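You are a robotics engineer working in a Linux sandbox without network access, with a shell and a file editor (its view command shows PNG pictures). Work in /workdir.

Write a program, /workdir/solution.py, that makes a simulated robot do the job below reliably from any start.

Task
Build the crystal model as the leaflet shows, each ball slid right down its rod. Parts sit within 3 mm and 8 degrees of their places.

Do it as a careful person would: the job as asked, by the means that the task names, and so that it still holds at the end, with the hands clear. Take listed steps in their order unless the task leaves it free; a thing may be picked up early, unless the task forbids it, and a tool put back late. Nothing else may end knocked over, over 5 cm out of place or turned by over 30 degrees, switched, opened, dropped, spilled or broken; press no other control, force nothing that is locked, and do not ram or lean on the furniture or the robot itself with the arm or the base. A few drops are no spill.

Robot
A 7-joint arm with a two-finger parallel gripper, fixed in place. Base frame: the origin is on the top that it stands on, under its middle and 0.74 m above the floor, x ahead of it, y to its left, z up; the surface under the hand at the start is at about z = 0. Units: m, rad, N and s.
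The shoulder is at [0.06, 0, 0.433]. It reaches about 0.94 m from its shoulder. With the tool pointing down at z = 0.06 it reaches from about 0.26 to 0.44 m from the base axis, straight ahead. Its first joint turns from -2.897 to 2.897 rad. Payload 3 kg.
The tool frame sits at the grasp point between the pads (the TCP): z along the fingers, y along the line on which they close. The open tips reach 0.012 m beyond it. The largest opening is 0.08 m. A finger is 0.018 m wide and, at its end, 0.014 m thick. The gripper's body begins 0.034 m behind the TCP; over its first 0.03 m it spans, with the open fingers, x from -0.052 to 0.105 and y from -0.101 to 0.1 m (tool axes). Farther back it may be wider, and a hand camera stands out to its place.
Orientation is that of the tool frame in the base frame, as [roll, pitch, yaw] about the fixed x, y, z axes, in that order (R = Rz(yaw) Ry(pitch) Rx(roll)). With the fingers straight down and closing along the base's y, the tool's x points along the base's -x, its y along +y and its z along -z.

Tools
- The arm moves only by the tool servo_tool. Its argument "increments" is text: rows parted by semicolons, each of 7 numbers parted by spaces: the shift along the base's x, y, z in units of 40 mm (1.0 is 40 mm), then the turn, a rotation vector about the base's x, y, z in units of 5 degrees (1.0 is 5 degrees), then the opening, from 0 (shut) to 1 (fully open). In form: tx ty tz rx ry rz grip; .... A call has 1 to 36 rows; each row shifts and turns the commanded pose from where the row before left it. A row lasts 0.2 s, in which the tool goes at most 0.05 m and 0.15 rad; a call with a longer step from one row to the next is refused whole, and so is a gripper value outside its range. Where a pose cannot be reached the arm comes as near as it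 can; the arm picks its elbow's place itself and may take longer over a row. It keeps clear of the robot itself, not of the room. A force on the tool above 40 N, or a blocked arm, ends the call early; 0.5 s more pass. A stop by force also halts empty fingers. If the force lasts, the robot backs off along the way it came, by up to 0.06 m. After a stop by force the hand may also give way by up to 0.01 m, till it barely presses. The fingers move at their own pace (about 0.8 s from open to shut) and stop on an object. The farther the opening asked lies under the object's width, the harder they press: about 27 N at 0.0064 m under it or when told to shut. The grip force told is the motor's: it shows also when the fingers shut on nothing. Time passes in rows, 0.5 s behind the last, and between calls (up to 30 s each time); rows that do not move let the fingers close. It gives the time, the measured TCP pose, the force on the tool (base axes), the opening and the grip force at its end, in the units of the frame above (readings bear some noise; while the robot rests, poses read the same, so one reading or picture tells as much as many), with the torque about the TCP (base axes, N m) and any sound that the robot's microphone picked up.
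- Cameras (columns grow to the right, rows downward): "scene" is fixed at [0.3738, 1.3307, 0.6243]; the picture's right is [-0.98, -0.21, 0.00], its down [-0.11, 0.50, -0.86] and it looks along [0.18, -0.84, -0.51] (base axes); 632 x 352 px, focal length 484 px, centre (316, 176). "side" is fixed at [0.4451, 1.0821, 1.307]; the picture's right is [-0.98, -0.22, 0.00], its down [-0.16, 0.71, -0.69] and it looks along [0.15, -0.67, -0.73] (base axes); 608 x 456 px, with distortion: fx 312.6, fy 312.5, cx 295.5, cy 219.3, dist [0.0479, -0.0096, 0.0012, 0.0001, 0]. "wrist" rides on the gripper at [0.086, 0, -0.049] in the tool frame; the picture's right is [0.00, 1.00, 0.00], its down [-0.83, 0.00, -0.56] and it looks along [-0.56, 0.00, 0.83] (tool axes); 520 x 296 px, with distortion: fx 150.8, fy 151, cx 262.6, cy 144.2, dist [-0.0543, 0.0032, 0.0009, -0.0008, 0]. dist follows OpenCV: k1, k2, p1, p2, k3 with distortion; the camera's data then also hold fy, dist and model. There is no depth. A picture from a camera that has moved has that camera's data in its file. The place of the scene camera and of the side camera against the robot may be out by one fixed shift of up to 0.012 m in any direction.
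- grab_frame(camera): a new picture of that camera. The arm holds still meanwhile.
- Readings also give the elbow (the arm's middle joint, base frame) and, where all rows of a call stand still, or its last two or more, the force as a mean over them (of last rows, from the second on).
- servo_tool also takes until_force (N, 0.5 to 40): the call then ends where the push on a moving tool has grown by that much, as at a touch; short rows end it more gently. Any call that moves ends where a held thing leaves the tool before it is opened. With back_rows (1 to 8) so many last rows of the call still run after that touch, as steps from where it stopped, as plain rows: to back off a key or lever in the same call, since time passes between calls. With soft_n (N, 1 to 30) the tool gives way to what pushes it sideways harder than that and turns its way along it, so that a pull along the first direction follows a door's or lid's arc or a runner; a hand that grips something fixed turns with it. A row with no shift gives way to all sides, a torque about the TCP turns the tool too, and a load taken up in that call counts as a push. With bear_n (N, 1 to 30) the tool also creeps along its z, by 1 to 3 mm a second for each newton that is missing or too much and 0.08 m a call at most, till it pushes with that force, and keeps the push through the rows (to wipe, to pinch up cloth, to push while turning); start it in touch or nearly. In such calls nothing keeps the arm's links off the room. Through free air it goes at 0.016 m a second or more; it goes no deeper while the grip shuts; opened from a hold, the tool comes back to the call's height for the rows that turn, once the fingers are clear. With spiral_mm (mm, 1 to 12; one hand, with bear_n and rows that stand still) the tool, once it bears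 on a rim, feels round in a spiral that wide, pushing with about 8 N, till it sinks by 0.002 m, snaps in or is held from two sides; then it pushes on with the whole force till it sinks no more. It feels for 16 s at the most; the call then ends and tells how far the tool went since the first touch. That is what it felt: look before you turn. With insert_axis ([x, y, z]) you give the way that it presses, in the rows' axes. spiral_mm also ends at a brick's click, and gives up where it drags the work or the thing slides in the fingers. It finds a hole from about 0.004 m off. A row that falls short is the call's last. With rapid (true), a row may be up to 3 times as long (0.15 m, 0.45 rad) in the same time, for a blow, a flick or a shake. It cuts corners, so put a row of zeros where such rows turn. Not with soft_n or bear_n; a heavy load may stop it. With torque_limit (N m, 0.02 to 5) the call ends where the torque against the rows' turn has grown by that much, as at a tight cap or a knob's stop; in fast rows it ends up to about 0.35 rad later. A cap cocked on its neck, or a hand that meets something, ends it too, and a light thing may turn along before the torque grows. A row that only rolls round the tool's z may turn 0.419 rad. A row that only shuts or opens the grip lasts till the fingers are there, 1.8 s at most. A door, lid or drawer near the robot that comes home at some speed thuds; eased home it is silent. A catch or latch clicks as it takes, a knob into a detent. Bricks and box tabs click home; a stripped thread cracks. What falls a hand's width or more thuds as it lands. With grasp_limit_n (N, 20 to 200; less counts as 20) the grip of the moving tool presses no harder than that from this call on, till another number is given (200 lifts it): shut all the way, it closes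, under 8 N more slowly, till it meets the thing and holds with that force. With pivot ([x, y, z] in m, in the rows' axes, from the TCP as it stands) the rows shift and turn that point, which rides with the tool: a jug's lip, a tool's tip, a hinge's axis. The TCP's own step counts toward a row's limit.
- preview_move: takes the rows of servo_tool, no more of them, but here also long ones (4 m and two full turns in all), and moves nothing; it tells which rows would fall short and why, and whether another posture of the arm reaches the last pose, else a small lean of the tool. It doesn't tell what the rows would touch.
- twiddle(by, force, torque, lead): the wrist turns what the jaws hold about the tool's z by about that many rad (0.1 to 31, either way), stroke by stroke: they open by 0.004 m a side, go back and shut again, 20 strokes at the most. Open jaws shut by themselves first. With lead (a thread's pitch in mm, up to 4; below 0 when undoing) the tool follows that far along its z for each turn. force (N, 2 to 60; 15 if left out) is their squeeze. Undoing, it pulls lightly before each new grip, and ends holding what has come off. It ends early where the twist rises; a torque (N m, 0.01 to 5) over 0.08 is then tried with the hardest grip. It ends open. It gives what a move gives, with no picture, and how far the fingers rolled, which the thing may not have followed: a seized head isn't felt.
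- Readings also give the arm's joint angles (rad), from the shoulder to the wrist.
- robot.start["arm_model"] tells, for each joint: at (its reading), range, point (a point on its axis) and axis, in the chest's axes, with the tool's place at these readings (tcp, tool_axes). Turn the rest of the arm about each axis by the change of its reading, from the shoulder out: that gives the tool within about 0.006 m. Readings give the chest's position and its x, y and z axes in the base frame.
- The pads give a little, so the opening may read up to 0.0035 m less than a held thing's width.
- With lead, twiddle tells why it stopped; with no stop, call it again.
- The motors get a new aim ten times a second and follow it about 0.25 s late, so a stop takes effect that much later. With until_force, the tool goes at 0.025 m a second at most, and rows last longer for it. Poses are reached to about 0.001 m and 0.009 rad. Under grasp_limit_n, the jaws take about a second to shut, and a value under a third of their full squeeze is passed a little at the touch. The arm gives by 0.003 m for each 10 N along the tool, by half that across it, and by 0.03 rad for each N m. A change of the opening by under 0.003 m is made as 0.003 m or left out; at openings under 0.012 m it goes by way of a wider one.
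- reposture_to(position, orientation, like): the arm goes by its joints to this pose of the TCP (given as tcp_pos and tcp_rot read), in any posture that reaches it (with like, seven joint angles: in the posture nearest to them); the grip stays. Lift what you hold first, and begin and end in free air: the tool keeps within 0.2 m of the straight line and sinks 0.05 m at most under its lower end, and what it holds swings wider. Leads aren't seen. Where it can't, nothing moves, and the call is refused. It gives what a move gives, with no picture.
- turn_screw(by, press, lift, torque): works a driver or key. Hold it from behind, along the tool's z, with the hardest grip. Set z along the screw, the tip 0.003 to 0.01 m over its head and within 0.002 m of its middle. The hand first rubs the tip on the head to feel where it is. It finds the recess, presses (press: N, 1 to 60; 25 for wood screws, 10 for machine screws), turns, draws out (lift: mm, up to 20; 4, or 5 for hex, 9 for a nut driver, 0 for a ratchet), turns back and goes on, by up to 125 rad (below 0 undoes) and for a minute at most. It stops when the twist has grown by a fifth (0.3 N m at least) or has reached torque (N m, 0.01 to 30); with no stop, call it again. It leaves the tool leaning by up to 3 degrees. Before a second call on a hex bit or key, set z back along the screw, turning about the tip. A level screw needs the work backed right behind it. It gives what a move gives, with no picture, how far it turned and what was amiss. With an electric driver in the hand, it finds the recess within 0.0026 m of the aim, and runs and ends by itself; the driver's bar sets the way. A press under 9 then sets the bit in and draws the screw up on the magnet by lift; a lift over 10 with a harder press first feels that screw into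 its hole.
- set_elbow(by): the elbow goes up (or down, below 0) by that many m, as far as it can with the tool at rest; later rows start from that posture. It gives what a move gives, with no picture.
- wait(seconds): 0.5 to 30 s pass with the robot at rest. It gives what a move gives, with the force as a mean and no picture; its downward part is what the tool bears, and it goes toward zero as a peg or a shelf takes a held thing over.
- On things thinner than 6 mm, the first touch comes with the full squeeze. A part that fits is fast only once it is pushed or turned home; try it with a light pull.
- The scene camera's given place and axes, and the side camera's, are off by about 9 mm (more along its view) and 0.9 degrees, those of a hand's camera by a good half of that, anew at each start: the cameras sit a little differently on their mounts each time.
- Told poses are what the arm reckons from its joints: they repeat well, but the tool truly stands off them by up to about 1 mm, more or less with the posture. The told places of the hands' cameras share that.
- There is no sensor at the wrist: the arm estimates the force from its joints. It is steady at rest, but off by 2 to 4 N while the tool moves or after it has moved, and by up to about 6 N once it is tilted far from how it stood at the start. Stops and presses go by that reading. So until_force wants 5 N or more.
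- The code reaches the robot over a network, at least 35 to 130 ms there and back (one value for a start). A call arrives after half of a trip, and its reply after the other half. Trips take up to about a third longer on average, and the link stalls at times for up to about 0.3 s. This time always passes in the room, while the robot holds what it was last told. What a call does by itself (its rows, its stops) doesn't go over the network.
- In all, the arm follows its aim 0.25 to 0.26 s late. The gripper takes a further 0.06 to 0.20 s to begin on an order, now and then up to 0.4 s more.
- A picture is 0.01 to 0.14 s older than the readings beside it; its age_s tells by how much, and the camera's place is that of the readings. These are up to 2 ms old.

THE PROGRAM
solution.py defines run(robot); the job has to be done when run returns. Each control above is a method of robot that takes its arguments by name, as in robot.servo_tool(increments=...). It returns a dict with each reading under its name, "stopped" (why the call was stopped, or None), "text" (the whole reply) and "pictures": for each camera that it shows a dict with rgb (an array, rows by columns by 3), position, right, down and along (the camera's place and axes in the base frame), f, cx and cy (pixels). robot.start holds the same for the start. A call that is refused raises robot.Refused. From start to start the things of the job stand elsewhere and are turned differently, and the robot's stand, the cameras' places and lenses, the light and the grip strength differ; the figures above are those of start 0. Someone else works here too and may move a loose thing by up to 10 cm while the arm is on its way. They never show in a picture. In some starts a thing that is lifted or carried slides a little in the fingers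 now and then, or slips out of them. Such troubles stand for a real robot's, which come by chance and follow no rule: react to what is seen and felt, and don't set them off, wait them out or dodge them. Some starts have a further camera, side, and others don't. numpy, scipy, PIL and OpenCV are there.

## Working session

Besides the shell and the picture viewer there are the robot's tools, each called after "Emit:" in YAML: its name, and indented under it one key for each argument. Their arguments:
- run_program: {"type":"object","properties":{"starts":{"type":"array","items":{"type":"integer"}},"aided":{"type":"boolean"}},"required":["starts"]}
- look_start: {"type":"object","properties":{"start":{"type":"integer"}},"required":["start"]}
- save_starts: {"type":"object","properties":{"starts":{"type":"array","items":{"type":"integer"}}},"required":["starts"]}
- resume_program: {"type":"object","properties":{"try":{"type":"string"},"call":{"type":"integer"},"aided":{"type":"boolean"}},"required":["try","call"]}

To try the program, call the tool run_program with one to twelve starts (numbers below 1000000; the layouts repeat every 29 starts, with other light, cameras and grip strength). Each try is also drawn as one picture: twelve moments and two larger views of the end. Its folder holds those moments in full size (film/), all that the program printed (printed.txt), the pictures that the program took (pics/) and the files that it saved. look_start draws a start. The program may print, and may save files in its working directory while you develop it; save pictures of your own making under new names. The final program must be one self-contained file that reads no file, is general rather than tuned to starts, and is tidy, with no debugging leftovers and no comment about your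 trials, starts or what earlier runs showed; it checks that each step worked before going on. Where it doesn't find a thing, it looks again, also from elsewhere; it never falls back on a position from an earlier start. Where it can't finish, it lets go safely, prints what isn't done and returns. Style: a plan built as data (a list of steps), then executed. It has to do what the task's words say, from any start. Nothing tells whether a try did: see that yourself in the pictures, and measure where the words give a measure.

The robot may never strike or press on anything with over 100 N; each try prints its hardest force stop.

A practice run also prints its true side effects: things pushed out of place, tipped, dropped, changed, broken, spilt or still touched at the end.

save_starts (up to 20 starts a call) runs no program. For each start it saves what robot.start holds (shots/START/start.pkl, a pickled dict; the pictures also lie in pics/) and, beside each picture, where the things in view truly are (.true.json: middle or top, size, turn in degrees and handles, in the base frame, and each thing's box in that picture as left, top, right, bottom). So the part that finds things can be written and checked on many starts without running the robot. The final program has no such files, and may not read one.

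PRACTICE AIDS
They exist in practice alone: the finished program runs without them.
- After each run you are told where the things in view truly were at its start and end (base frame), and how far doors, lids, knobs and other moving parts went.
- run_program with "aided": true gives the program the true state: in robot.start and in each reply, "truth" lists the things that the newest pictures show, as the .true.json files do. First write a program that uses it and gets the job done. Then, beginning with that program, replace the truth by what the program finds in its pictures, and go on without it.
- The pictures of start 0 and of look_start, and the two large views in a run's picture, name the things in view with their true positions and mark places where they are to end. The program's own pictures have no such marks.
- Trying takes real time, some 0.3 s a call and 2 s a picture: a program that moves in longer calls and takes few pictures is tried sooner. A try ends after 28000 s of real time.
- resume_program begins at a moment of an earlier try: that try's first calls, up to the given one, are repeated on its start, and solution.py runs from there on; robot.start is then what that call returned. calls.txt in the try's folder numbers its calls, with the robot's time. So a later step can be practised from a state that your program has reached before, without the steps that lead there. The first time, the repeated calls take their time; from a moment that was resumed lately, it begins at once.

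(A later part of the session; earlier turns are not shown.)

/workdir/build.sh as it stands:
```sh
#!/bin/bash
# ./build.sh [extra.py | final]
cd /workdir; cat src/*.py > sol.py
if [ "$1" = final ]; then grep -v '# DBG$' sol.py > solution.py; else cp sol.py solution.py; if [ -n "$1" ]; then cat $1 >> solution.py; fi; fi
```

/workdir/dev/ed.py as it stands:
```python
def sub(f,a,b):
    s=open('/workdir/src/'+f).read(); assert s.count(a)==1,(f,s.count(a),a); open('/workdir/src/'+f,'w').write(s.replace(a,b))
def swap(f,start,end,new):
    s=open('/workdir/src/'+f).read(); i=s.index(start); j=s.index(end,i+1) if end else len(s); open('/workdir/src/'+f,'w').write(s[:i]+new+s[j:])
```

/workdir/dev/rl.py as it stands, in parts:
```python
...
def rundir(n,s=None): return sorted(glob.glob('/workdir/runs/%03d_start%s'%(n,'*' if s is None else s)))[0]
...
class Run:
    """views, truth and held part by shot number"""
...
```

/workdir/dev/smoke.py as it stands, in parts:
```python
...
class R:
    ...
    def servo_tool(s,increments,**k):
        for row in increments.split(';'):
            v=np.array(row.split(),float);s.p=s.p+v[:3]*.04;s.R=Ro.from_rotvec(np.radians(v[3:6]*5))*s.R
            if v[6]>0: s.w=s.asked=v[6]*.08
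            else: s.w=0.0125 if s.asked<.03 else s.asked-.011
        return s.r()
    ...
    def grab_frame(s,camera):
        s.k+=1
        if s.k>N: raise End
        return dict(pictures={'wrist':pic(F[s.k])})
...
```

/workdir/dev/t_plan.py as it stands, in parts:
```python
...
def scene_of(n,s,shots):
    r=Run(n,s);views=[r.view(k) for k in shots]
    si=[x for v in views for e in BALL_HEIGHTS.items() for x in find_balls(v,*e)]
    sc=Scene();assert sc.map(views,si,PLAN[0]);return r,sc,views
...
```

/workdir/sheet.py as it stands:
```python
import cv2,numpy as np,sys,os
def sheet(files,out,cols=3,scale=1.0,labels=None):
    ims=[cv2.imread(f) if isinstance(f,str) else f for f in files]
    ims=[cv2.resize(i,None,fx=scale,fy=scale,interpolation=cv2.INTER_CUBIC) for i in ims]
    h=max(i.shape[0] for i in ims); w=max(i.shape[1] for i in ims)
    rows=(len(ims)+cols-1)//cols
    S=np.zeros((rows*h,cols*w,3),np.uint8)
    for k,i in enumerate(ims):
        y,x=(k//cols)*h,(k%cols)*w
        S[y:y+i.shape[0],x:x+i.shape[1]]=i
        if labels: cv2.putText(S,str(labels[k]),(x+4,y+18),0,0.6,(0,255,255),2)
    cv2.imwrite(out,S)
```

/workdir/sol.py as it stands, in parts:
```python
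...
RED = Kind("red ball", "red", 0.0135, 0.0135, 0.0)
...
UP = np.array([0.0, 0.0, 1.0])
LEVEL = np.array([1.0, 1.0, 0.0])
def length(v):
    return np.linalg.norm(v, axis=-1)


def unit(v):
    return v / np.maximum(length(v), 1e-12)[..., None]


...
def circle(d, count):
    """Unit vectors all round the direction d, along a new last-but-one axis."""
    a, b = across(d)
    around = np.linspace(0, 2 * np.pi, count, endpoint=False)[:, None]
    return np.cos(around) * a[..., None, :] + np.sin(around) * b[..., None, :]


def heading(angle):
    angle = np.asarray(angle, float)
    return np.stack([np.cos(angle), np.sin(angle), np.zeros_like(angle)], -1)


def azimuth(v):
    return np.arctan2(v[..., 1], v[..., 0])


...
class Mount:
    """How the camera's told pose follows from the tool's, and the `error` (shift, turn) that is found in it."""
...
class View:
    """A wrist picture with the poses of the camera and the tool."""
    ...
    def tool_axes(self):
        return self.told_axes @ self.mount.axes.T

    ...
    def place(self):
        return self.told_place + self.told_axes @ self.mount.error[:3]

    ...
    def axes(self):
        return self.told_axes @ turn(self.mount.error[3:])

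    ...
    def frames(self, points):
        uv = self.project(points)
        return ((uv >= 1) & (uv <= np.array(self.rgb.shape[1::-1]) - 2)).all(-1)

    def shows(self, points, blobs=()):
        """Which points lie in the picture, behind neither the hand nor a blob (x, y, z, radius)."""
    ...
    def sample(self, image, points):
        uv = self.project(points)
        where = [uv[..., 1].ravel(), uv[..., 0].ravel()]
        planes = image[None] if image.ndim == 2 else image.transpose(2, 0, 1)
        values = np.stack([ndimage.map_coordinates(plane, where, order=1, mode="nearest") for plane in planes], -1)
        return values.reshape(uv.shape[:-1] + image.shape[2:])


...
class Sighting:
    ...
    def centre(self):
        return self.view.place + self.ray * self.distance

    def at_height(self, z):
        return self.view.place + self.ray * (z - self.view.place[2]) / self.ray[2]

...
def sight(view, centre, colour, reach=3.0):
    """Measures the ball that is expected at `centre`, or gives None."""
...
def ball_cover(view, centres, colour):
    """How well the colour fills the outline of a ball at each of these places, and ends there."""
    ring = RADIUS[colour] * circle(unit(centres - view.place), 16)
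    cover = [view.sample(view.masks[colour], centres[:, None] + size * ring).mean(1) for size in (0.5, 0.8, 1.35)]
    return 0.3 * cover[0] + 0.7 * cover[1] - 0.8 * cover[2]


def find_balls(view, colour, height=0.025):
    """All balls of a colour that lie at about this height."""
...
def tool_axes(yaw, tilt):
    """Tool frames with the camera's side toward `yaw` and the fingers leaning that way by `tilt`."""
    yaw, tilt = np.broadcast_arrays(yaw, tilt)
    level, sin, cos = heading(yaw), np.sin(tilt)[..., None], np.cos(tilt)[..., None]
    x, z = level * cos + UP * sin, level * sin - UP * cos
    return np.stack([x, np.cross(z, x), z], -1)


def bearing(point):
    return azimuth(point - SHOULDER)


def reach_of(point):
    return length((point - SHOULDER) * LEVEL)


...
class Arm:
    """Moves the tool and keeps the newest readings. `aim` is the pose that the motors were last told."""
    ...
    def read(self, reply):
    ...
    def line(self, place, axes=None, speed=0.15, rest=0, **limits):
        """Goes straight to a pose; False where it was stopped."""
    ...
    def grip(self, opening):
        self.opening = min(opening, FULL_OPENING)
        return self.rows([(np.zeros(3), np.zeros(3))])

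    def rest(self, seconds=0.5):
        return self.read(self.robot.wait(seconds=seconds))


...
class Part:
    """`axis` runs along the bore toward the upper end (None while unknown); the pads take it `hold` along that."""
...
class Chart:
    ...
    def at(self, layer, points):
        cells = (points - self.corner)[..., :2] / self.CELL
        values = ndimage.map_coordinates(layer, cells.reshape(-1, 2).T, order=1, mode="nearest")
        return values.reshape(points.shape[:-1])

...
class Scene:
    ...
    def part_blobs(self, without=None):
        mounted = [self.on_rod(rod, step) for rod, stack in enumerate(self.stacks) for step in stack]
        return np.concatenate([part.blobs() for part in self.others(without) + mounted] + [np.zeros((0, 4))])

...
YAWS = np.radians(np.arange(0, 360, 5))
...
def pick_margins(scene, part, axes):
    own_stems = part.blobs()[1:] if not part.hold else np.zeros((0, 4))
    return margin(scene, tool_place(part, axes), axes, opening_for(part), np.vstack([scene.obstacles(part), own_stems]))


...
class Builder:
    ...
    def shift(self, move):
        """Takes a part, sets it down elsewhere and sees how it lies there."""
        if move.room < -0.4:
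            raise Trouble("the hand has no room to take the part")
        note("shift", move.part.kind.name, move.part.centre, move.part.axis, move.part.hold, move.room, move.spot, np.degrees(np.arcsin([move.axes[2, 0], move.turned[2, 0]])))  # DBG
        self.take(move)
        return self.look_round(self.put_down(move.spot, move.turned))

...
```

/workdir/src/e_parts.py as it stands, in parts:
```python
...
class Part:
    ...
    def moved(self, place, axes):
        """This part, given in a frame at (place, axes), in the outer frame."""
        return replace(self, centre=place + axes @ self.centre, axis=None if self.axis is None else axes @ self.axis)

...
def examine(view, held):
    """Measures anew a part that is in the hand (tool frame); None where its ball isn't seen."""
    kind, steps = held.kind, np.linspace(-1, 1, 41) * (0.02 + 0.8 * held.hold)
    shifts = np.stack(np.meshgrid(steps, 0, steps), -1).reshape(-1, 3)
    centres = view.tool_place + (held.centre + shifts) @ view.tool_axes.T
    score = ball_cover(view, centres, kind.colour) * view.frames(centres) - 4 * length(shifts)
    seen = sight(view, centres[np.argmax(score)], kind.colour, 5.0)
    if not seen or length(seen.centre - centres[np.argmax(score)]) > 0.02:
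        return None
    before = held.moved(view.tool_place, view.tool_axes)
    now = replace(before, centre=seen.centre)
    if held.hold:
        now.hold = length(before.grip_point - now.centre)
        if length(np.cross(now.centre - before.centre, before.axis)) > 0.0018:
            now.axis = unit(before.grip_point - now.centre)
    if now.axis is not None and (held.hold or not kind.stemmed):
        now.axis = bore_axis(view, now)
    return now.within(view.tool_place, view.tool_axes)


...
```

View /tmp/a.png

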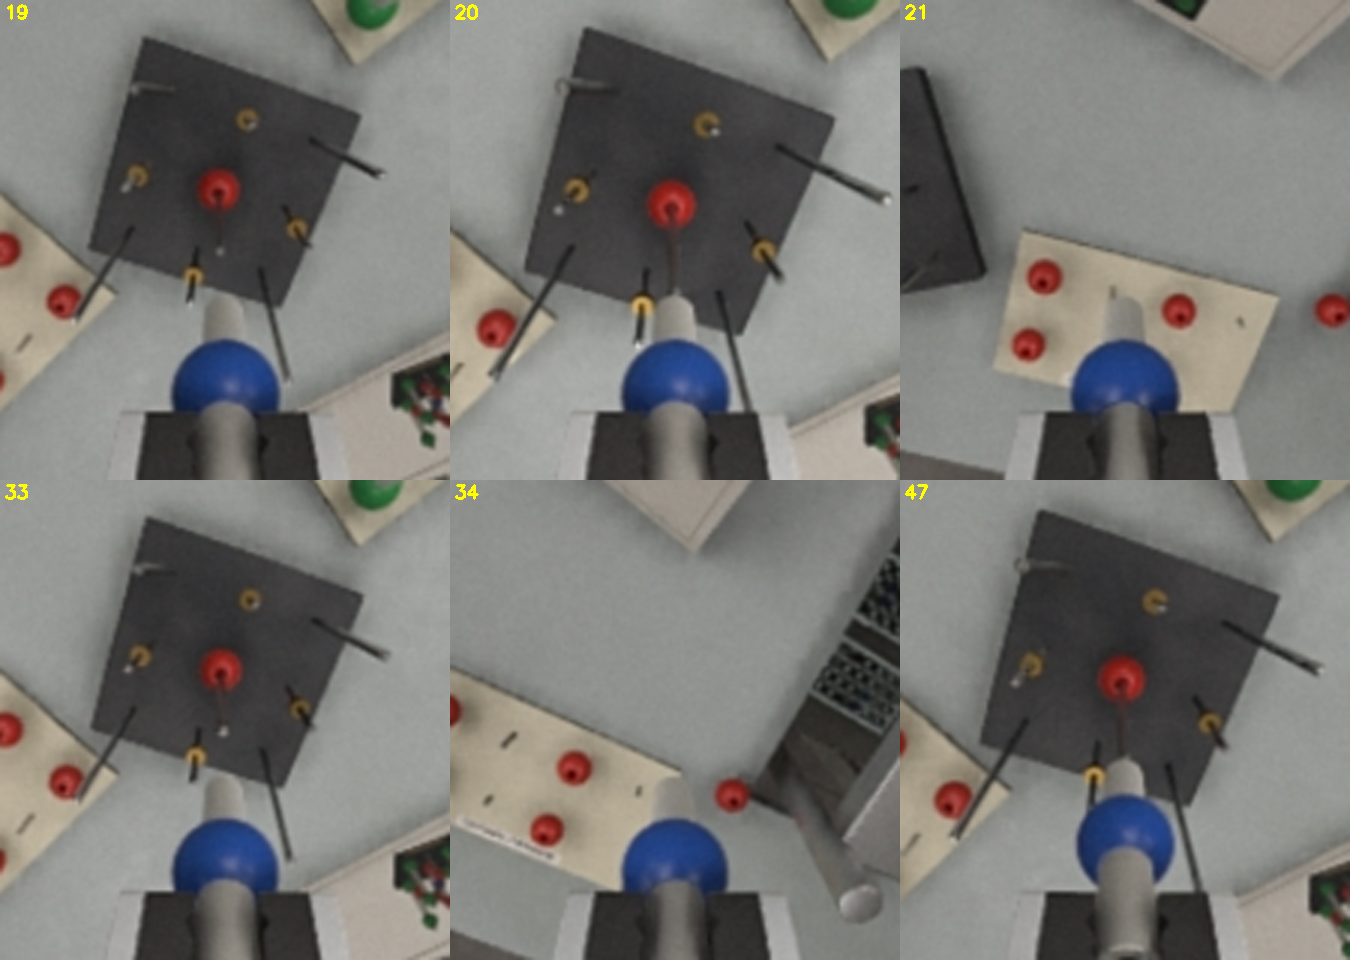

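```bash
cd /workdir && cat > /tmp/t.py <<'EOF'
import sys;sys.path.insert(0,'/workdir/dev')
from rl import *
import os;os.chdir('/tmp/sm')
from sol import *
np.set_printoptions(precision=3,suppress=True,linewidth=200)
for s,ks in ((0,(19,20,21,22,33,34,35,46,47)),(13,(18,19,20,21))):
  r=Run(11,s)
  for k in ks:
    view,held=r.view(k),r.held(k)
    if not held: continue
    kind, steps = held.kind, np.linspace(-1, 1, 41) * (0.02 + 0.8 * held.hold)
    shifts = np.stack(np.meshgrid(steps, 0, steps), -1).reshape(-1, 3)
    centres = view.tool_place + (held.centre + shifts) @ view.tool_axes.T
    score = ball_cover(view, centres, kind.colour) * view.frames(centres) - 4 * length(shifts)
    b=np.argmax(score);seen = sight(view, centres[b], kind.colour, 5.0);s2=sight(view, centres[len(centres)//2], kind.colour, 5.0)
    print(s,k,shifts[b]*1000,score[b].round(2),score[len(centres)//2].round(2),seen and seen.support,s2 and (s2.support,(s2.centre-centres[len(centres)//2])*1000))
EOF
python /tmp/t.py
```

```text
0 19 [-12.   0.  12.] 0.7 0.7 0.59375 (np.float64(0.59375), array([ 0.23 , -0.797,  1.962]))
0 20 [-15.393   0.     17.318] 0.75 0.63 0.59375 (np.float64(0.59375), array([ 0.138, -0.015,  0.294]))
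0 21 [-9.621  0.    11.545] 0.75 0.67 0.609375 (np.float64(0.609375), array([-0.091, -0.306,  0.633]))
0 22 [-7.697  0.     9.621] 0.75 0.67 0.609375 (np.float64(0.609375), array([0.075, 0.048, 0.065]))
0 33 [-18.   0.  20.] 0.75 0.69 0.640625 (np.float64(0.640625), array([-0.162, -0.15 , -0.055]))
0 34 [0. 0. 2.] 0.74 0.66 0.609375 (np.float64(0.609375), array([ 0.007,  0.161, -0.013]))
0 35 [0.    0.    1.999] 0.73 0.64 0.625 (np.float64(0.625), array([-0.004,  0.166, -0.207]))
0 46 [2. 0. 8.] 0.69 0.33 0.671875 (np.float64(0.671875), array([  0.421,  -0.733, -10.889]))
0 47 [2.439 0.    0.   ] 0.75 0.73 0.625 (np.float64(0.625), array([0.088, 0.003, 0.223]))
13 19 [-18.   0.  20.] 0.72 0.68 0.625 (np.float64(0.625), array([ 0.408, -0.158, -0.076]))
13 20 [0. 0. 2.] 0.74 0.63 0.625 (np.float64(0.625), array([-0.213, -0.106, -0.333]))
13 21 [0.    0.    2.003] 0.74 0.64 0.640625 (np.float64(0.640625), array([-0.099, -0.344,  0.158]))
```

```bash
cd /workdir && python - <<'EOF'
import sys;sys.path.insert(0,'dev')
from ed import *
swap('e_parts.py','    kind, steps = held.kind, np.linspace(-1, 1, 41)','    before = held.moved(view.tool_place','''    kind, span = held.kind, 0.02 + 0.8 * held.hold
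    shifts = span * np.stack(np.meshgrid(np.linspace(-1, 1, 41), 0, np.linspace(-1, 1, 41)), -1).reshape(-1, 3)
    centres = view.tool_place + (held.centre + shifts) @ view.tool_axes.T
    score = ball_cover(view, centres, kind.colour) * view.frames(centres) - 4 * length(shifts)
    seen = sight(view, centres[np.argmax(score)], kind.colour, 5.0)
    if not seen or length(centres - seen.centre).min() > 0.004:
        return None
''')
EOF
cat > dev/p_track.py <<'EOF'
def run(robot):
    arm=Arm(robot);arm.opening=0.0
    np.set_printoptions(precision=3,suppress=True,linewidth=200)
    print('at',arm.place,arm.axes[:,2],arm.width,arm.reply['time_s'])
    arm.line(arm.place*LEVEL+0.254*UP)
    print(arm.reply['stopped'],arm.place,arm.width,arm.reply['time_s'])
    first=None
    for k in range(14):
        r=robot.grab_frame(camera='scene')
        T=np.array([t['centre'] for t in r['truth'] if t['name']=='red ball'])
        print(round(r['time_s'],2),T[np.argsort(length(T-arm.place))][:7].round(3).tolist())
EOF
./build.sh dev/p_track.py; grep -n -B3 -A12 'DROP' runs/011_start13/notes.txt | grep -v -e '   id' -e '   s[st]' | cut -c1-200; grep -n -e ' 51[0-9]\.. s' -e ' 50[5-9]\.. s' runs/011_start13/calls.txt
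```

```text
214-    at [-0.6781 -0.0515  0.7712] 
215-    got 0.029 [ 0.9  1.9 -2.6]
216-  rod 3 0.817
217:DROP red ball the way up [0.264  0.5623 0.2529] 3.600
218-TROUBLE the red ball has slipped out stopped in row 8: the held thing left the tool; the commanded pose is now the measured one 0.000 514.200 # 85
219-   support [('g', 6.5), ('r', 6.3), ('g', 5.4), ('g', 5.3), ('g', 4.4), ('g', 4.8), ('g', 3.8), ('g', 3.6), ('g', 3.6), ('r', 3.8)]
220-   base [-0.0516 -1.8401 -0.3332] 0.843
--
319-    at [0.2684 0.6093 0.8763] 
320-    got 0.012 [ 0.6 -0.2 -1.9]
321-  rod 7 2.224
322:DROP long-stemmed green ball the way across [0.5884 0.3765 0.3376] 5.100
323-TROUBLE the long-stemmed green ball has slipped out the held thing left the tool; the commanded pose is now the measured one 0.000 820.800 # 133
324-   support [('g', 6.6), ('g', 5.8), ('g', 5.6), ('g', 5.4), ('g', 4.6), ('g', 3.6), ('g', 3.0)]
325-   base [-0.0392 -1.9427 -0.6128] 0.909
314:314 506.1 s servo_tool
315:315 506.3 s grab_frame
316:316 507.3 s servo_tool
317:317 509.6 s servo_tool
318:318 510.6 s servo_tool
319:319 511.9 s servo_tool
320:320 514.2 s servo_tool
321:321 517.6 s reposture_to
322:322 518.8 s wait
323:323 518.9 s grab_frame
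```

Emit:
resume_program:
  try: "011_start0"
  call: 181
  aided: true

```text
start 0: the program crashed; ended at 286 s after 2 calls; force stops 0; side effects: none; picture: runs/012_start0/film.png
truly, at the start (base frame, m): crystal model base middle [0.557, 0.416, 0.088], turned 162.0 degrees; long-stemmed green ball middle [0.795, 0.175, 0.063], turned 129.0 degrees; plain green ball middle [0.846, 0.216, 0.025], turned 129.0 degrees; long-stemmed green ball middle [0.758, 0.22, 0.063], turned 129.0 degrees; plain green ball middle [0.81, 0.262, 0.025], turned 129.0 degrees; long-stemmed green ball middle [0.722, 0.266, 0.063], turned 129.0 degrees; plain green ball middle [0.774, 0.307, 0.025], turned 129.0 degrees; long-stemmed green ball middle [0.686, 0.311, 0.063], turned 129.0 degrees; plain green ball middle [0.738, 0.352, 0.025], turned 129.0 degrees; red ball middle [0.457, 0.547, 0.021], turned 135.0 degrees; red ball middle [0.375, 0.629, 0.021], turned 135.0 degrees; red ball middle [0.259, 0.7, 0.013], turned 29.0 degrees; red ball middle [0.504, 0.593, 0.021], turned 135.0 degrees; red ball middle [0.463, 0.634, 0.021], turned 135.0 degrees; red ball middle [0.422, 0.675, 0.021], turned 135.0 degrees; two-stemmed blue ball middle [0.416, 0.588, 0.05], turned 135.0 degrees
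truly, at the end (base frame, m): crystal model base middle [0.557, 0.416, 0.088], turned 162.0 degrees; long-stemmed green ball middle [0.795, 0.175, 0.063], turned 129.0 degrees; plain green ball middle [0.846, 0.216, 0.025], turned 129.0 degrees; long-stemmed green ball middle [0.758, 0.22, 0.063], turned 129.0 degrees; plain green ball middle [0.81, 0.262, 0.025], turned 129.0 degrees; long-stemmed green ball middle [0.722, 0.266, 0.063], turned 129.0 degrees; plain green ball middle [0.774, 0.307, 0.025], turned 129.0 degrees; long-stemmed green ball middle [0.686, 0.311, 0.063], turned 129.0 degrees; plain green ball middle [0.738, 0.352, 0.025], turned 129.0 degrees; red ball middle [0.458, 0.547, 0.021], turned 135.0 degrees; red ball middle [0.376, 0.629, 0.021], turned 135.0 degrees; red ball middle [0.259, 0.7, 0.013], turned 29.0 degrees; red ball middle [0.504, 0.593, 0.021], turned 135.0 degrees; red ball middle [0.557, 0.417, 0.038], turned 125.0 degrees; red ball middle [0.28, 0.736, 0.015], turned 3.0 degrees; two-stemmed blue ball middle [0.558, 0.416, 0.093], turned 175.0 degrees
at [0.422 0.675 0.049] [ 0.257 -0.001 -0.966] 0.0283 283.5
stopped in row 7: the held thing left the tool; the commanded pose is now the measured one [0.422 0.675 0.254] 0.0 285.7
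Traceback (most recent call last):
  File "solution.py", line 1730, in run
    print(round(r['time_s'],2),T[np.argsort(length(T-arm.place))][:7].round(3).tolist())
                ~^^^^^^^^^^
KeyError: 'time_s'
```

```bash
cd /workdir && cat > dev/p_track.py <<'EOF'
def run(robot):
    arm=Arm(robot);arm.opening=0.0
    np.set_printoptions(precision=3,suppress=True,linewidth=200)
    known=np.array([[0.457,0.547],[0.375,0.629],[0.259,0.7],[0.504,0.593],[0.557,0.417]])
    arm.line(arm.place*LEVEL+0.254*UP)
    print(arm.reply['stopped'],arm.place,arm.width,arm.reply['time_s'])
    for k in range(12):
        r=robot.grab_frame(camera='scene')
        T=[t for t in r['truth'] if t['name']=='red ball' and length(known-t['centre'][:2]).min()>0.004]
        print(r['text'][:40].replace('\n',' ') if k==0 else '',[(t['centre'],t['tilt']) for t in T])
    print(arm.rest(0.5),arm.reply['time_s'])
EOF
./build.sh dev/p_track.py
```

```text
(no output)
```

Emit:
resume_program:
  try: "011_start0"
  call: 181
  aided: true

```text
start 0: the program ran to its end; ended at 288 s after 14 calls; force stops 0; side effects: cell red5 is still touched; picture: runs/013_start0/film.png
truly, at the start (base frame, m): crystal model base middle [0.557, 0.416, 0.088], turned 162.0 degrees; long-stemmed green ball middle [0.795, 0.175, 0.063], turned 129.0 degrees; plain green ball middle [0.846, 0.216, 0.025], turned 129.0 degrees; long-stemmed green ball middle [0.758, 0.22, 0.063], turned 129.0 degrees; plain green ball middle [0.81, 0.262, 0.025], turned 129.0 degrees; long-stemmed green ball middle [0.722, 0.266, 0.063], turned 129.0 degrees; plain green ball middle [0.774, 0.307, 0.025], turned 129.0 degrees; long-stemmed green ball middle [0.686, 0.311, 0.063], turned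 129.0 degrees; plain green ball middle [0.738, 0.352, 0.025], turned 129.0 degrees; red ball middle [0.457, 0.547, 0.021], turned 135.0 degrees; red ball middle [0.375, 0.629, 0.021], turned 135.0 degrees; red ball middle [0.259, 0.7, 0.013], turned 29.0 degrees; red ball middle [0.504, 0.593, 0.021], turned 135.0 degrees; red ball middle [0.463, 0.634, 0.021], turned 135.0 degrees; red ball middle [0.422, 0.675, 0.021], turned 135.0 degrees; two-stemmed blue ball middle [0.416, 0.588, 0.05], turned 135.0 degrees
truly, at the end (base frame, m): crystal model base middle [0.557, 0.416, 0.088], turned 162.0 degrees; long-stemmed green ball middle [0.795, 0.175, 0.063], turned 129.0 degrees; plain green ball middle [0.846, 0.216, 0.025], turned 129.0 degrees; long-stemmed green ball middle [0.758, 0.22, 0.063], turned 129.0 degrees; plain green ball middle [0.81, 0.262, 0.025], turned 129.0 degrees; long-stemmed green ball middle [0.722, 0.266, 0.063], turned 129.0 degrees; plain green ball middle [0.774, 0.307, 0.025], turned 129.0 degrees; long-stemmed green ball middle [0.686, 0.311, 0.063], turned 129.0 degrees; plain green ball middle [0.738, 0.352, 0.025], turned 129.0 degrees; red ball middle [0.458, 0.547, 0.021], turned 135.0 degrees; red ball middle [0.376, 0.629, 0.021], turned 135.0 degrees; red ball middle [0.259, 0.7, 0.013], turned 29.0 degrees; red ball middle [0.504, 0.593, 0.021], turned 135.0 degrees; red ball middle [0.557, 0.417, 0.038], turned 125.0 degrees; red ball middle [0.422, 0.676, 0.25], turned 135.0 degrees; two-stemmed blue ball middle [0.558, 0.416, 0.093], turned 175.0 degrees
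None [0.422 0.676 0.255] 0.0283 285.6
taken [([0.422, 0.676, 0.25], 0)]
 [([0.422, 0.676, 0.25], 0)]
 [([0.422, 0.676, 0.25], 0)]
 [([0.422, 0.676, 0.25], 0)]
 [([0.422, 0.676, 0.25], 0)]
 [([0.422, 0.676, 0.25], 0)]
 [([0.422, 0.676, 0.25], 0)]
 [([0.422, 0.676, 0.25], 0)]
 [([0.422, 0.676, 0.25], 0)]
 [([0.422, 0.676, 0.25], 0)]
 [([0.422, 0.676, 0.25], 0)]
 [([0.422, 0.676, 0.25], 0)]
True 287.7
```

```bash
cd /workdir && grep -B9 'DROP red' runs/011_start13/notes.txt | grep pick;  grep -B12 'DROP red' runs/011_start{24,3,4,23}/notes.txt | grep -e pick -e shift -e DROP| cut -c1-220; cat > dev/p_track.py <<'EOF'
def run(robot):
    arm=Arm(robot);arm.opening=0.0
    np.set_printoptions(precision=3,suppress=True,linewidth=200)
    known=np.array([[0.457,0.547],[0.375,0.629],[0.259,0.7],[0.504,0.593],[0.557,0.417]])
    spot=np.array([0.3,0.52,0]);axes=tool_axes(bearing(spot),np.radians(15));way=heading(bearing(spot)-np.pi/2)
    def ball():
        r=robot.grab_frame(camera='scene')
        T=[t for t in r['truth'] if t['name']=='red ball' and length(known-t['centre'][:2]).min()>0.004]
        return (np.array(T[0]['centre']),T[0]['tilt']) if T else (None,None)
    for h,v in ((0.24,0),(0.1,0),(0.04,0.1),(0.24,0.1),(0.04,0.2),(0.24,0),(0.24,0.2)):
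        arm.line(arm.aim[0]*LEVEL+0.12*UP);arm.line(spot-v*way+0.12*UP,axes);arm.line(spot-v*way+h*UP,rest=2)
        if arm.width<0.02: print('lost');return
        z=np.zeros(3);rows=[(way*v*0.2,0.0)]*3+[(way*v*0.2,0.6)]*4
        arm.read(robot.servo_tool(increments=';'.join(' '.join('%.4f'%x for x in (*s/0.04,0,0,0,g)) for s,g in rows)));arm.aim=arm.place,axes;arm.opening=0.05
        P=[ball() for k in range(3)];arm.rest(0.5);P.append(ball());arm.rest(4);P.append(ball())
        print(h,v,' '.join('%s/%s'%(p is not None and np.round(1000*np.array([(p-spot)@way,(p-spot)@np.cross(UP,way),p[2]])),t) for p,t in P))
        p=P[-1][0]
        if p is None: return
        ax=tool_axes(bearing(p),np.radians(15))
        arm.line(arm.aim[0]*LEVEL+0.12*UP);arm.line(p*LEVEL+0.12*UP,ax);arm.line(p-0.004*ax[:,2],speed=0.06,rest=2);arm.grip(0)
EOF
./build.sh dev/p_track.py
```

```text
pick red ball [0.2652 0.5625 0.0136] r 0.599 room 0.885 tilt 0.000 t 496.000
runs/011_start24/notes.txt-pick red ball [0.7522 0.434  0.0206] r 0.817 room 0.110 tilt 15.000 t 198.900
runs/011_start24/notes.txt-shift red ball [0.7522 0.434  0.0206] [0. 0. 1.] 0.000 0.595 [0.5857 0.2817 0.    ] [20. 20.]
runs/011_start24/notes.txt:DROP red ball the way across [0.6237 0.3062 0.2457] 7.700
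runs/011_start3/notes.txt-pick red ball [0.3923 0.7051 0.0211] r 0.779 room 1.091 tilt 10.000 t 92.800
runs/011_start3/notes.txt:DROP red ball the way across [0.4603 0.6114 0.2544] 4.800
runs/011_start4/notes.txt-pick red ball [0.6096 0.3987 0.0131] r 0.679 room 0.882 tilt 0.000 t 295.600
runs/011_start4/notes.txt:DROP red ball the way across [0.6883 0.2088 0.2519] 6.600
runs/011_start23/notes.txt-pick red ball [0.756  0.4538 0.0211] r 0.831 room 0.371 tilt 40.000 t 208.600
runs/011_start23/notes.txt:DROP red ball the way across [0.7343 0.1916 0.2828] 19.800
runs/011_start23/notes.txt-pick red ball [0.5952 0.458  0.0136] r 0.704 room 0.876 tilt 0.000 t 559.900
runs/011_start23/notes.txt:DROP red ball the way across [0.6165 0.4109 0.2541] 5.300
```

Emit:
resume_program:
  try: "011_start0"
  call: 181
  aided: true

```text
start 0: the program ran to its end; ended at 308 s after 18 calls; force stops 1, the hardest at 40 N; side effects: none; picture: runs/014_start0/film.png
truly, at the start (base frame, m): crystal model base middle [0.557, 0.416, 0.088], turned 162.0 degrees; long-stemmed green ball middle [0.795, 0.175, 0.063], turned 129.0 degrees; plain green ball middle [0.846, 0.216, 0.025], turned 129.0 degrees; long-stemmed green ball middle [0.758, 0.22, 0.063], turned 129.0 degrees; plain green ball middle [0.81, 0.262, 0.025], turned 129.0 degrees; long-stemmed green ball middle [0.722, 0.266, 0.063], turned 129.0 degrees; plain green ball middle [0.774, 0.307, 0.025], turned 129.0 degrees; long-stemmed green ball middle [0.686, 0.311, 0.063], turned 129.0 degrees; plain green ball middle [0.738, 0.352, 0.025], turned 129.0 degrees; red ball middle [0.457, 0.547, 0.021], turned 135.0 degrees; red ball middle [0.375, 0.629, 0.021], turned 135.0 degrees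; red ball middle [0.259, 0.7, 0.013], turned 29.0 degrees; red ball middle [0.504, 0.593, 0.021], turned 135.0 degrees; red ball middle [0.463, 0.634, 0.021], turned 135.0 degrees; red ball middle [0.422, 0.675, 0.021], turned 135.0 degrees; two-stemmed blue ball middle [0.416, 0.588, 0.05], turned 135.0 degrees
truly, at the end (base frame, m): crystal model base middle [0.557, 0.416, 0.088], turned 162.0 degrees; long-stemmed green ball middle [0.795, 0.175, 0.063], turned 129.0 degrees; plain green ball middle [0.846, 0.216, 0.025], turned 129.0 degrees; long-stemmed green ball middle [0.758, 0.22, 0.063], turned 129.0 degrees; plain green ball middle [0.81, 0.262, 0.025], turned 129.0 degrees; long-stemmed green ball middle [0.722, 0.266, 0.063], turned 129.0 degrees; plain green ball middle [0.774, 0.307, 0.025], turned 129.0 degrees; long-stemmed green ball middle [0.686, 0.311, 0.063], turned 129.0 degrees; plain green ball middle [0.738, 0.352, 0.025], turned 129.0 degrees; red ball middle [0.458, 0.547, 0.021], turned 132.0 degrees; red ball middle [0.376, 0.629, 0.021], turned 135.0 degrees; red ball middle [0.259, 0.7, 0.013], turned 29.0 degrees; red ball middle [0.504, 0.593, 0.021], turned 135.0 degrees; red ball middle [0.557, 0.417, 0.038], turned 125.0 degrees; red ball middle [0.466, 0.495, 0.014], turned -85.0 degrees; two-stemmed blue ball middle [0.558, 0.416, 0.093], turned 175.0 degrees
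0.24 0 [152.  39.  15.]/48 [156.  42.  14.]/69 [161.  46.  14.]/93 [161.  47.  14.]/101 [161.  47.  14.]/100
lost
```

```bash
cd /workdir && cat > dev/p_track.py <<'EOF'
def run(robot):
    arm=Arm(robot);arm.opening=0.0
    np.set_printoptions(precision=3,suppress=True,linewidth=200)
    known=np.array([[0.457,0.547],[0.375,0.629],[0.259,0.7],[0.504,0.593],[0.557,0.417]])
    spot=np.array([0.3,0.52,0]);axes=tool_axes(bearing(spot),np.radians(15));way=heading(bearing(spot)-np.pi/2)
    def ball():
        for cam in ('scene','side'):
            r=robot.grab_frame(camera=cam)
            T=[t for t in r['truth'] if t['name']=='red ball' and length(known-t['centre'][:2]).min()>0.004]
            if T: return np.array(T[0]['centre']),T[0]['tilt']
        return None,None
    for h,v in ((0.04,0),(0.04,0.1),(0.04,0),(0.04,0.1),(0.04,0.2),(0.06,0),(0.06,0.1),(0.06,0),(0.06,0.1),(0.1,0),(0.1,0),(0.1,0.1),(0.14,0),(0.14,0),(0.2,0),(0.2,0),(0.2,0)):
        arm.line(arm.aim[0]*LEVEL+0.12*UP);arm.line(spot-v*way+0.12*UP,axes);arm.line(spot-v*way+h*UP,rest=2)
        if arm.width<0.02: print('lost',arm.reply['stopped'],ball());return
        z=np.zeros(3);rows=[(way*v*0.2,0.0)]*3+[(way*v*0.2,0.6)]*4
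        arm.read(robot.servo_tool(increments=';'.join(' '.join('%.4f'%x for x in (*s/0.04,0,0,0,g)) for s,g in rows)));arm.aim=arm.place,axes;arm.opening=0.05
        P=[ball()];arm.rest(3);P.append(ball())
        print(h,v,' '.join('%s/%s'%(p is not None and np.round(1000*np.array([(p-spot)@way,(p-spot)@np.cross(UP,way),p[2]])),t) for p,t in P))
        p=P[-1][0]
        if p is None: return
        near=np.vstack([known,[[0.48,0.36],[0.5,0.52]]]);d=near[np.argmin(length(near-p[:2]))]-p[:2];yaw=azimuth(d)
        if length(d)>0.12: yaw=bearing(p)
        if np.cos(yaw-bearing(p))<0: yaw+=np.pi
        ax=tool_axes(yaw,np.radians(10));arm.opening=0.04
        arm.line(arm.aim[0]*LEVEL+0.12*UP);arm.line(p*LEVEL+0.12*UP,ax);arm.line(p-0.004*ax[:,2],speed=0.06,rest=2);arm.grip(0)
EOF
./build.sh dev/p_track.py
```

```text
(no output)
```

Emit:
resume_program:
  try: "011_start0"
  call: 181
  aided: true

```text
start 0: the program ran to its end; ended at 295 s after 9 calls; force stops 0; side effects: none; picture: runs/015_start0/film.png
truly, at the start (base frame, m): crystal model base middle [0.557, 0.416, 0.088], turned 162.0 degrees; long-stemmed green ball middle [0.795, 0.175, 0.063], turned 129.0 degrees; plain green ball middle [0.846, 0.216, 0.025], turned 129.0 degrees; long-stemmed green ball middle [0.758, 0.22, 0.063], turned 129.0 degrees; plain green ball middle [0.81, 0.262, 0.025], turned 129.0 degrees; long-stemmed green ball middle [0.722, 0.266, 0.063], turned 129.0 degrees; plain green ball middle [0.774, 0.307, 0.025], turned 129.0 degrees; long-stemmed green ball middle [0.686, 0.311, 0.063], turned 129.0 degrees; plain green ball middle [0.738, 0.352, 0.025], turned 129.0 degrees; red ball middle [0.457, 0.547, 0.021], turned 135.0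 degrees; red ball middle [0.375, 0.629, 0.021], turned 135.0 degrees; red ball middle [0.259, 0.7, 0.013], turned 29.0 degrees; red ball middle [0.504, 0.593, 0.021], turned 135.0 degrees; red ball middle [0.463, 0.634, 0.021], turned 135.0 degrees; red ball middle [0.422, 0.675, 0.021], turned 135.0 degrees; two-stemmed blue ball middle [0.416, 0.588, 0.05], turned 135.0 degrees
truly, at the end (base frame, m): 
0.04 0 False/None False/None
```

```bash
cd /workdir && ls runs/015_start0 runs/015_start0/pics runs/015_start0/film; tail -12 runs/015_start0/calls.txt
```

```text
runs/015_start0:
calls.txt
film
film.png
pics
printed.txt
solution.py

runs/015_start0/film:
00_282s.png
01_282s.png
02_291s.png
03_291s.png
04_291s.png
05_291s.png
06_295s.png
07_295s.png
08_295s.png
09_295s.png
10_295s.png
11_295s.png

runs/015_start0/pics:
220_scene.json
220_scene.png
221_side.json
221_side.png
223_scene.json
223_scene.png
224_side.json
224_side.png
179 280.9 s servo_tool
180 282.1 s servo_tool
181 283.5 s servo_tool
182 284.9 s servo_tool
183 287.8 s servo_tool
184 289.1 s servo_tool
185 291.3 s servo_tool
186 291.4 s grab_frame
187 291.5 s grab_frame
188 295.1 s wait
189 295.1 s grab_frame
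190 295.2 s grab_frame
```

View /workdir/runs/015_start0/film.png

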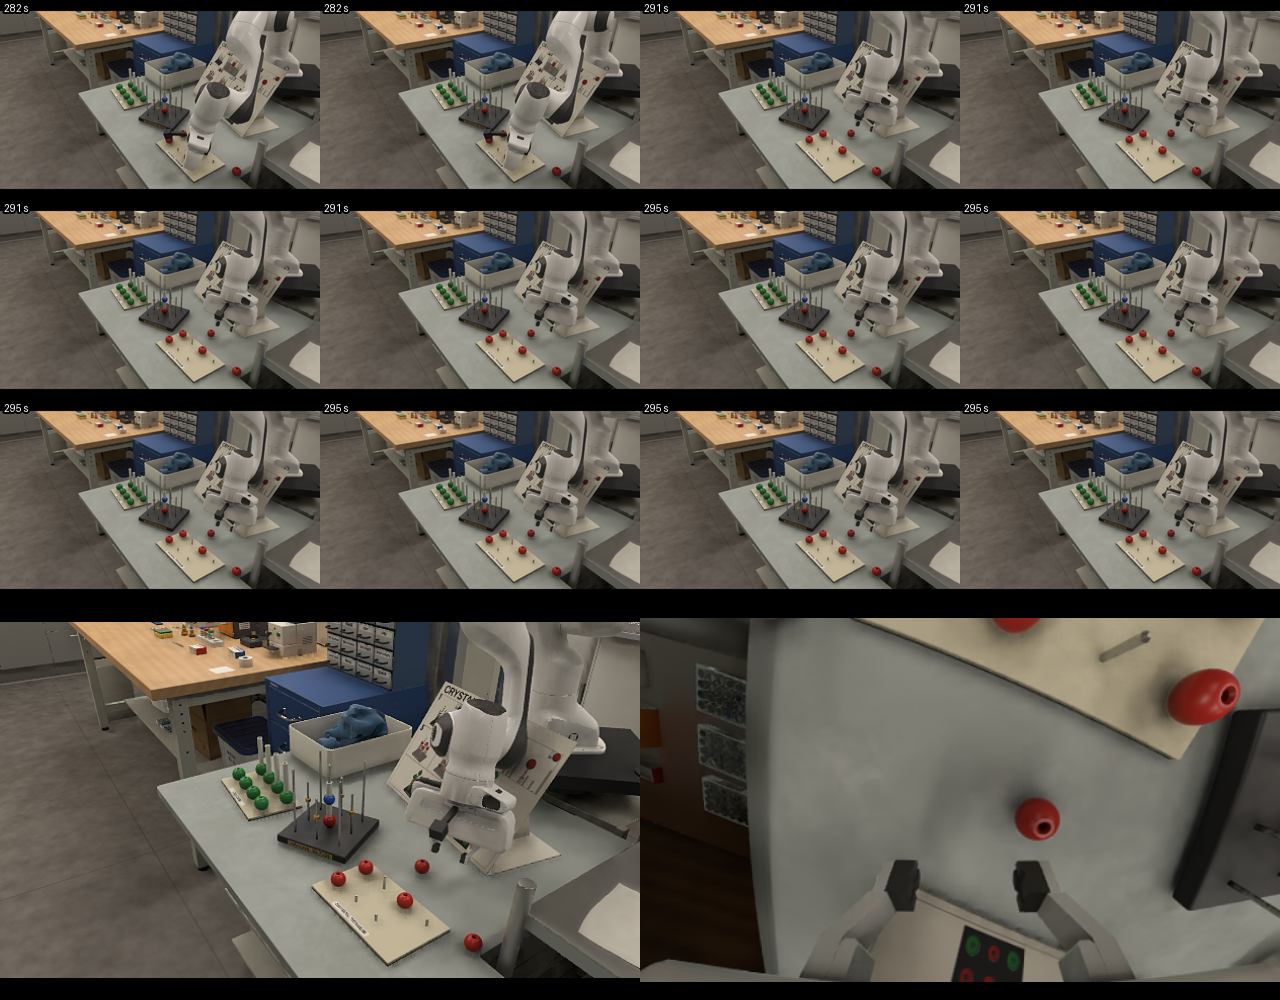

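```bash
cd /workdir && sed -i "s/        return None,None/        print('truth:',len(r['truth']),[t['name'] for t in r['truth']][:4]);return None,None/" dev/p_track.py && ./build.sh dev/p_track.py; cat runs/015_start0/pics/220_scene.json | head -c 600
```

```text
{"position": [0.3738, 1.3307, 0.6243], "right": [-0.9768, -0.2141, 0.0], "down": [-0.1086, 0.4953, -0.8619], "along": [0.1845, -0.8419, -0.5071], "f": 483.6, "cx": 316.0, "cy": 176.0, "age_s": 0.043}
```

Emit:
resume_program:
  try: "011_start0"
  call: 181
  aided: true

```text
start 0: the program ran to its end; ended at 295 s after 9 calls; force stops 0; side effects: none; picture: runs/016_start0/film.png
truly, at the start (base frame, m): crystal model base middle [0.557, 0.416, 0.088], turned 162.0 degrees; long-stemmed green ball middle [0.795, 0.175, 0.063], turned 129.0 degrees; plain green ball middle [0.846, 0.216, 0.025], turned 129.0 degrees; long-stemmed green ball middle [0.758, 0.22, 0.063], turned 129.0 degrees; plain green ball middle [0.81, 0.262, 0.025], turned 129.0 degrees; long-stemmed green ball middle [0.722, 0.266, 0.063], turned 129.0 degrees; plain green ball middle [0.774, 0.307, 0.025], turned 129.0 degrees; long-stemmed green ball middle [0.686, 0.311, 0.063], turned 129.0 degrees; plain green ball middle [0.738, 0.352, 0.025], turned 129.0 degrees; red ball middle [0.457, 0.547, 0.021], turned 135.0 degrees; red ball middle [0.375, 0.629, 0.021], turned 135.0 degrees; red ball middle [0.259, 0.7, 0.013], turned 29.0 degrees; red ball middle [0.504, 0.593, 0.021], turned 135.0 degrees; red ball middle [0.463, 0.634, 0.021], turned 135.0 degrees; red ball middle [0.422, 0.675, 0.021], turned 135.0 degrees; two-stemmed blue ball middle [0.416, 0.588, 0.05], turned 135.0 degrees
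truly, at the end (base frame, m): 
truth: 0 []
truth: 0 []
0.04 0 False/None False/None
```

```bash
cd /workdir && ERR=$(python -c "
import sys;sys.path.insert(0,'dev')
from rl import *
r=Run(11,0);m=r.mount;print(repr((m.error.round(5).tolist(),m.place.round(5).tolist(),m.shift.round(5).tolist(),m.axes.round(6).tolist())))") && cat > dev/p_track.py <<EOF
def run(robot):
    arm=Arm(robot);arm.opening=0.0
    m=Mount();m.error,m.place,m.shift,m.axes=(np.array(v) for v in $ERR)
    np.set_printoptions(precision=3,suppress=True,linewidth=200)
    known=np.array([[0.457,0.547],[0.375,0.629],[0.259,0.7],[0.504,0.593],[0.557,0.417]])
    spot=np.array([0.3,0.52,0]);axes=tool_axes(bearing(spot),np.radians(15));way=heading(bearing(spot)-np.pi/2)
    def ball():
        arm.line(arm.aim[0]*LEVEL+0.25*UP,speed=0.24)
        arm.line(spot+0.03*heading(bearing(spot))+0.25*UP,tool_axes(bearing(spot),np.radians(25)),rest=3)
        v=View(robot.grab_frame(camera='wrist')['pictures']['wrist'],m)
        S=[s.at_height(0.0145) for s in find_balls(v,'red',0.016) if length(known-s.centre[:2]).min()>0.025 and s.support>0.5 and reach_of(s.centre)>0.5]
        return S[0] if S else None
    for h,v in ((0.04,0),(0.04,0.1),(0.04,0.1),(0.04,0.2),(0.06,0),(0.06,0.1),(0.06,0),(0.06,0.1),(0.1,0),(0.1,0),(0.1,0.1),(0.14,0),(0.14,0),(0.2,0),(0.2,0),(0.2,0)):
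        arm.line(arm.aim[0]*LEVEL+0.1*UP);arm.line(spot-v*way+0.1*UP,axes);arm.line(spot-v*way+h*UP,rest=2)
        if arm.width<0.02: print('lost',arm.reply['stopped'],ball());return
        z=np.zeros(3);rows=[(way*v*0.2,0.0)]*3+[(way*v*0.2,0.6)]*4
        arm.read(robot.servo_tool(increments=';'.join(' '.join('%.4f'%x for x in (*s/0.04,0,0,0,g)) for s,g in rows)));arm.aim=arm.place,axes;arm.opening=0.05
        p=ball()
        print(h,v,p is not None and np.round(1000*np.array([(p-spot)@way,(p-spot)@np.cross(UP,way)])))
        if p is None: return
        near=np.vstack([known,[[0.48,0.36],[0.5,0.52]]]);d=near[np.argmin(length(near-p[:2]))]-p[:2];yaw=azimuth(d)
        if length(d)>0.12: yaw=bearing(p)
        if np.cos(yaw-bearing(p))<0: yaw+=np.pi
        ax=tool_axes(yaw,np.radians(10));arm.opening=0.045
        arm.line(p*LEVEL+0.25*UP,ax);arm.line(p+0.05*UP,rest=3)
        s=sight(View(robot.grab_frame(camera='wrist')['pictures']['wrist'],m),p,'red',8.0);p=s.centre if s else p
        arm.line(p-0.004*ax[:,2],speed=0.06,rest=2);arm.grip(0)
EOF
./build.sh dev/p_track.py
```

```text
(no output)
```

Emit:
resume_program:
  try: "011_start0"
  call: 181

```text
start 0: the program ran to its end; ended at 343 s after 42 calls; force stops 1, the hardest at 77 N; side effects: none; picture: runs/017_start0/film.png
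truly, at the start (base frame, m): crystal model base middle [0.557, 0.416, 0.088], turned 162.0 degrees; long-stemmed green ball middle [0.795, 0.175, 0.063], turned 129.0 degrees; plain green ball middle [0.846, 0.216, 0.025], turned 129.0 degrees; long-stemmed green ball middle [0.758, 0.22, 0.063], turned 129.0 degrees; plain green ball middle [0.81, 0.262, 0.025], turned 129.0 degrees; long-stemmed green ball middle [0.722, 0.266, 0.063], turned 129.0 degrees; plain green ball middle [0.774, 0.307, 0.025], turned 129.0 degrees; long-stemmed green ball middle [0.686, 0.311, 0.063], turned 129.0 degrees; plain green ball middle [0.738, 0.352, 0.025], turned 129.0 degrees; red ball middle [0.457, 0.547, 0.021], turned 135.0 degrees; red ball middle [0.375, 0.629, 0.021], turned 135.0 degrees; red ball middle [0.259, 0.7, 0.013], turned 29.0 degrees; red ball middle [0.504, 0.593, 0.021], turned 135.0 degrees; red ball middle [0.463, 0.634, 0.021], turned 135.0 degrees; red ball middle [0.422, 0.675, 0.021], turned 135.0 degrees; two-stemmed blue ball middle [0.416, 0.588, 0.05], turned 135.0 degrees
truly, at the end (base frame, m): crystal model base middle [0.557, 0.416, 0.088], turned 162.0 degrees; long-stemmed green ball middle [0.795, 0.175, 0.063], turned 129.0 degrees; plain green ball middle [0.846, 0.216, 0.025], turned 129.0 degrees; long-stemmed green ball middle [0.758, 0.22, 0.063], turned 129.0 degrees; plain green ball middle [0.81, 0.262, 0.025], turned 129.0 degrees; long-stemmed green ball middle [0.722, 0.266, 0.063], turned 129.0 degrees; plain green ball middle [0.774, 0.307, 0.025], turned 129.0 degrees; long-stemmed green ball middle [0.686, 0.311, 0.063], turned 129.0 degrees; plain green ball middle [0.738, 0.352, 0.025], turned 129.0 degrees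; red ball middle [0.458, 0.547, 0.021], turned 135.0 degrees; red ball middle [0.376, 0.629, 0.021], turned 135.0 degrees; red ball middle [0.259, 0.7, 0.013], turned 29.0 degrees; red ball middle [0.504, 0.593, 0.021], turned 135.0 degrees; red ball middle [0.557, 0.417, 0.038], turned 125.0 degrees; red ball middle [0.292, 0.646, 0.013], turned -83.0 degrees; two-stemmed blue ball middle [0.558, 0.416, 0.093], turned 175.0 degrees
0.04 0 [57. -9.]
0.04 0.1 [-3. 34.]
0.04 0.1 [ 5. 50.]
lost stopped in row 3: the force on the tool passed its limit at 77 N (the readings are from after the stop); the commanded pose is now the measured one [0.292 0.647 0.015]
```

```bash
cd /workdir && ./build.sh && cat > dev/t_area.py <<'EOF'
import sys,time;sys.path.insert(0,'/workdir/dev')
from t_plan import *
from sheet import sheet
def survey_shots(n,s):
    L=open(rundir(n,s)+'/notes.txt').read().split('\n');k=sum(l.startswith('work') for l in L);return range(k+1,k+9)
def top(sc,views):
    P=sc.chart.points;L=[np.where((v.shows(P)&(unit(v.place-P)[...,2]>0.45))[...,None],v.sample(v.rgb,P),np.nan) for v in views]
    return np.nan_to_num(np.nanmedian(L,0)).astype(np.uint8)[...,::-1]
if __name__=='__main__':
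  ims=[];names=[]
  for s in [int(a) for a in sys.argv[1:]]:
    r,sc,views=scene_of(11,s,survey_shots(11,s))
    im=cv2.resize(top(sc,views),None,fx=2,fy=2)
    pts=sc.chart.points[::6,::6];axes=tool_axes(YAWS[::3,None],np.radians([0,12,25,40]))
    for i,j in np.ndindex(pts.shape[:2]):
        p=pts[i,j];rel=sc.chart.at(sc.relief,p)
        if rel<0.05 and 0.4<reach_of(p)<1.0:
            part=Part(RED,p+(0.0145+min(rel,0.02))*UP,None)
            if length(sc.part_blobs()[:,:3]-part.centre).min()<0.03: continue
            m=pick_margins(sc,part,axes).max()
            cv2.circle(im,(j*12,i*12),3,(0,200,0) if m>0.3 else (0,220,255) if m>-0.4 else (0,0,255),-1)
    ims.append(np.ascontiguousarray(np.rot90(im,2))[60:580,60:580]);names.append(s)
  sheet(ims,'/tmp/a.png',2,1.0,names)
EOF
time python dev/t_area.py 0 4 24 3 2>&1 | grep -v Warn
```

```text
  return np.nan_to_num(np.nanmedian(L,0)).astype(np.uint8)[...,::-1]
real	0m58.332s
user	0m57.077s
sys	0m0.516s
```

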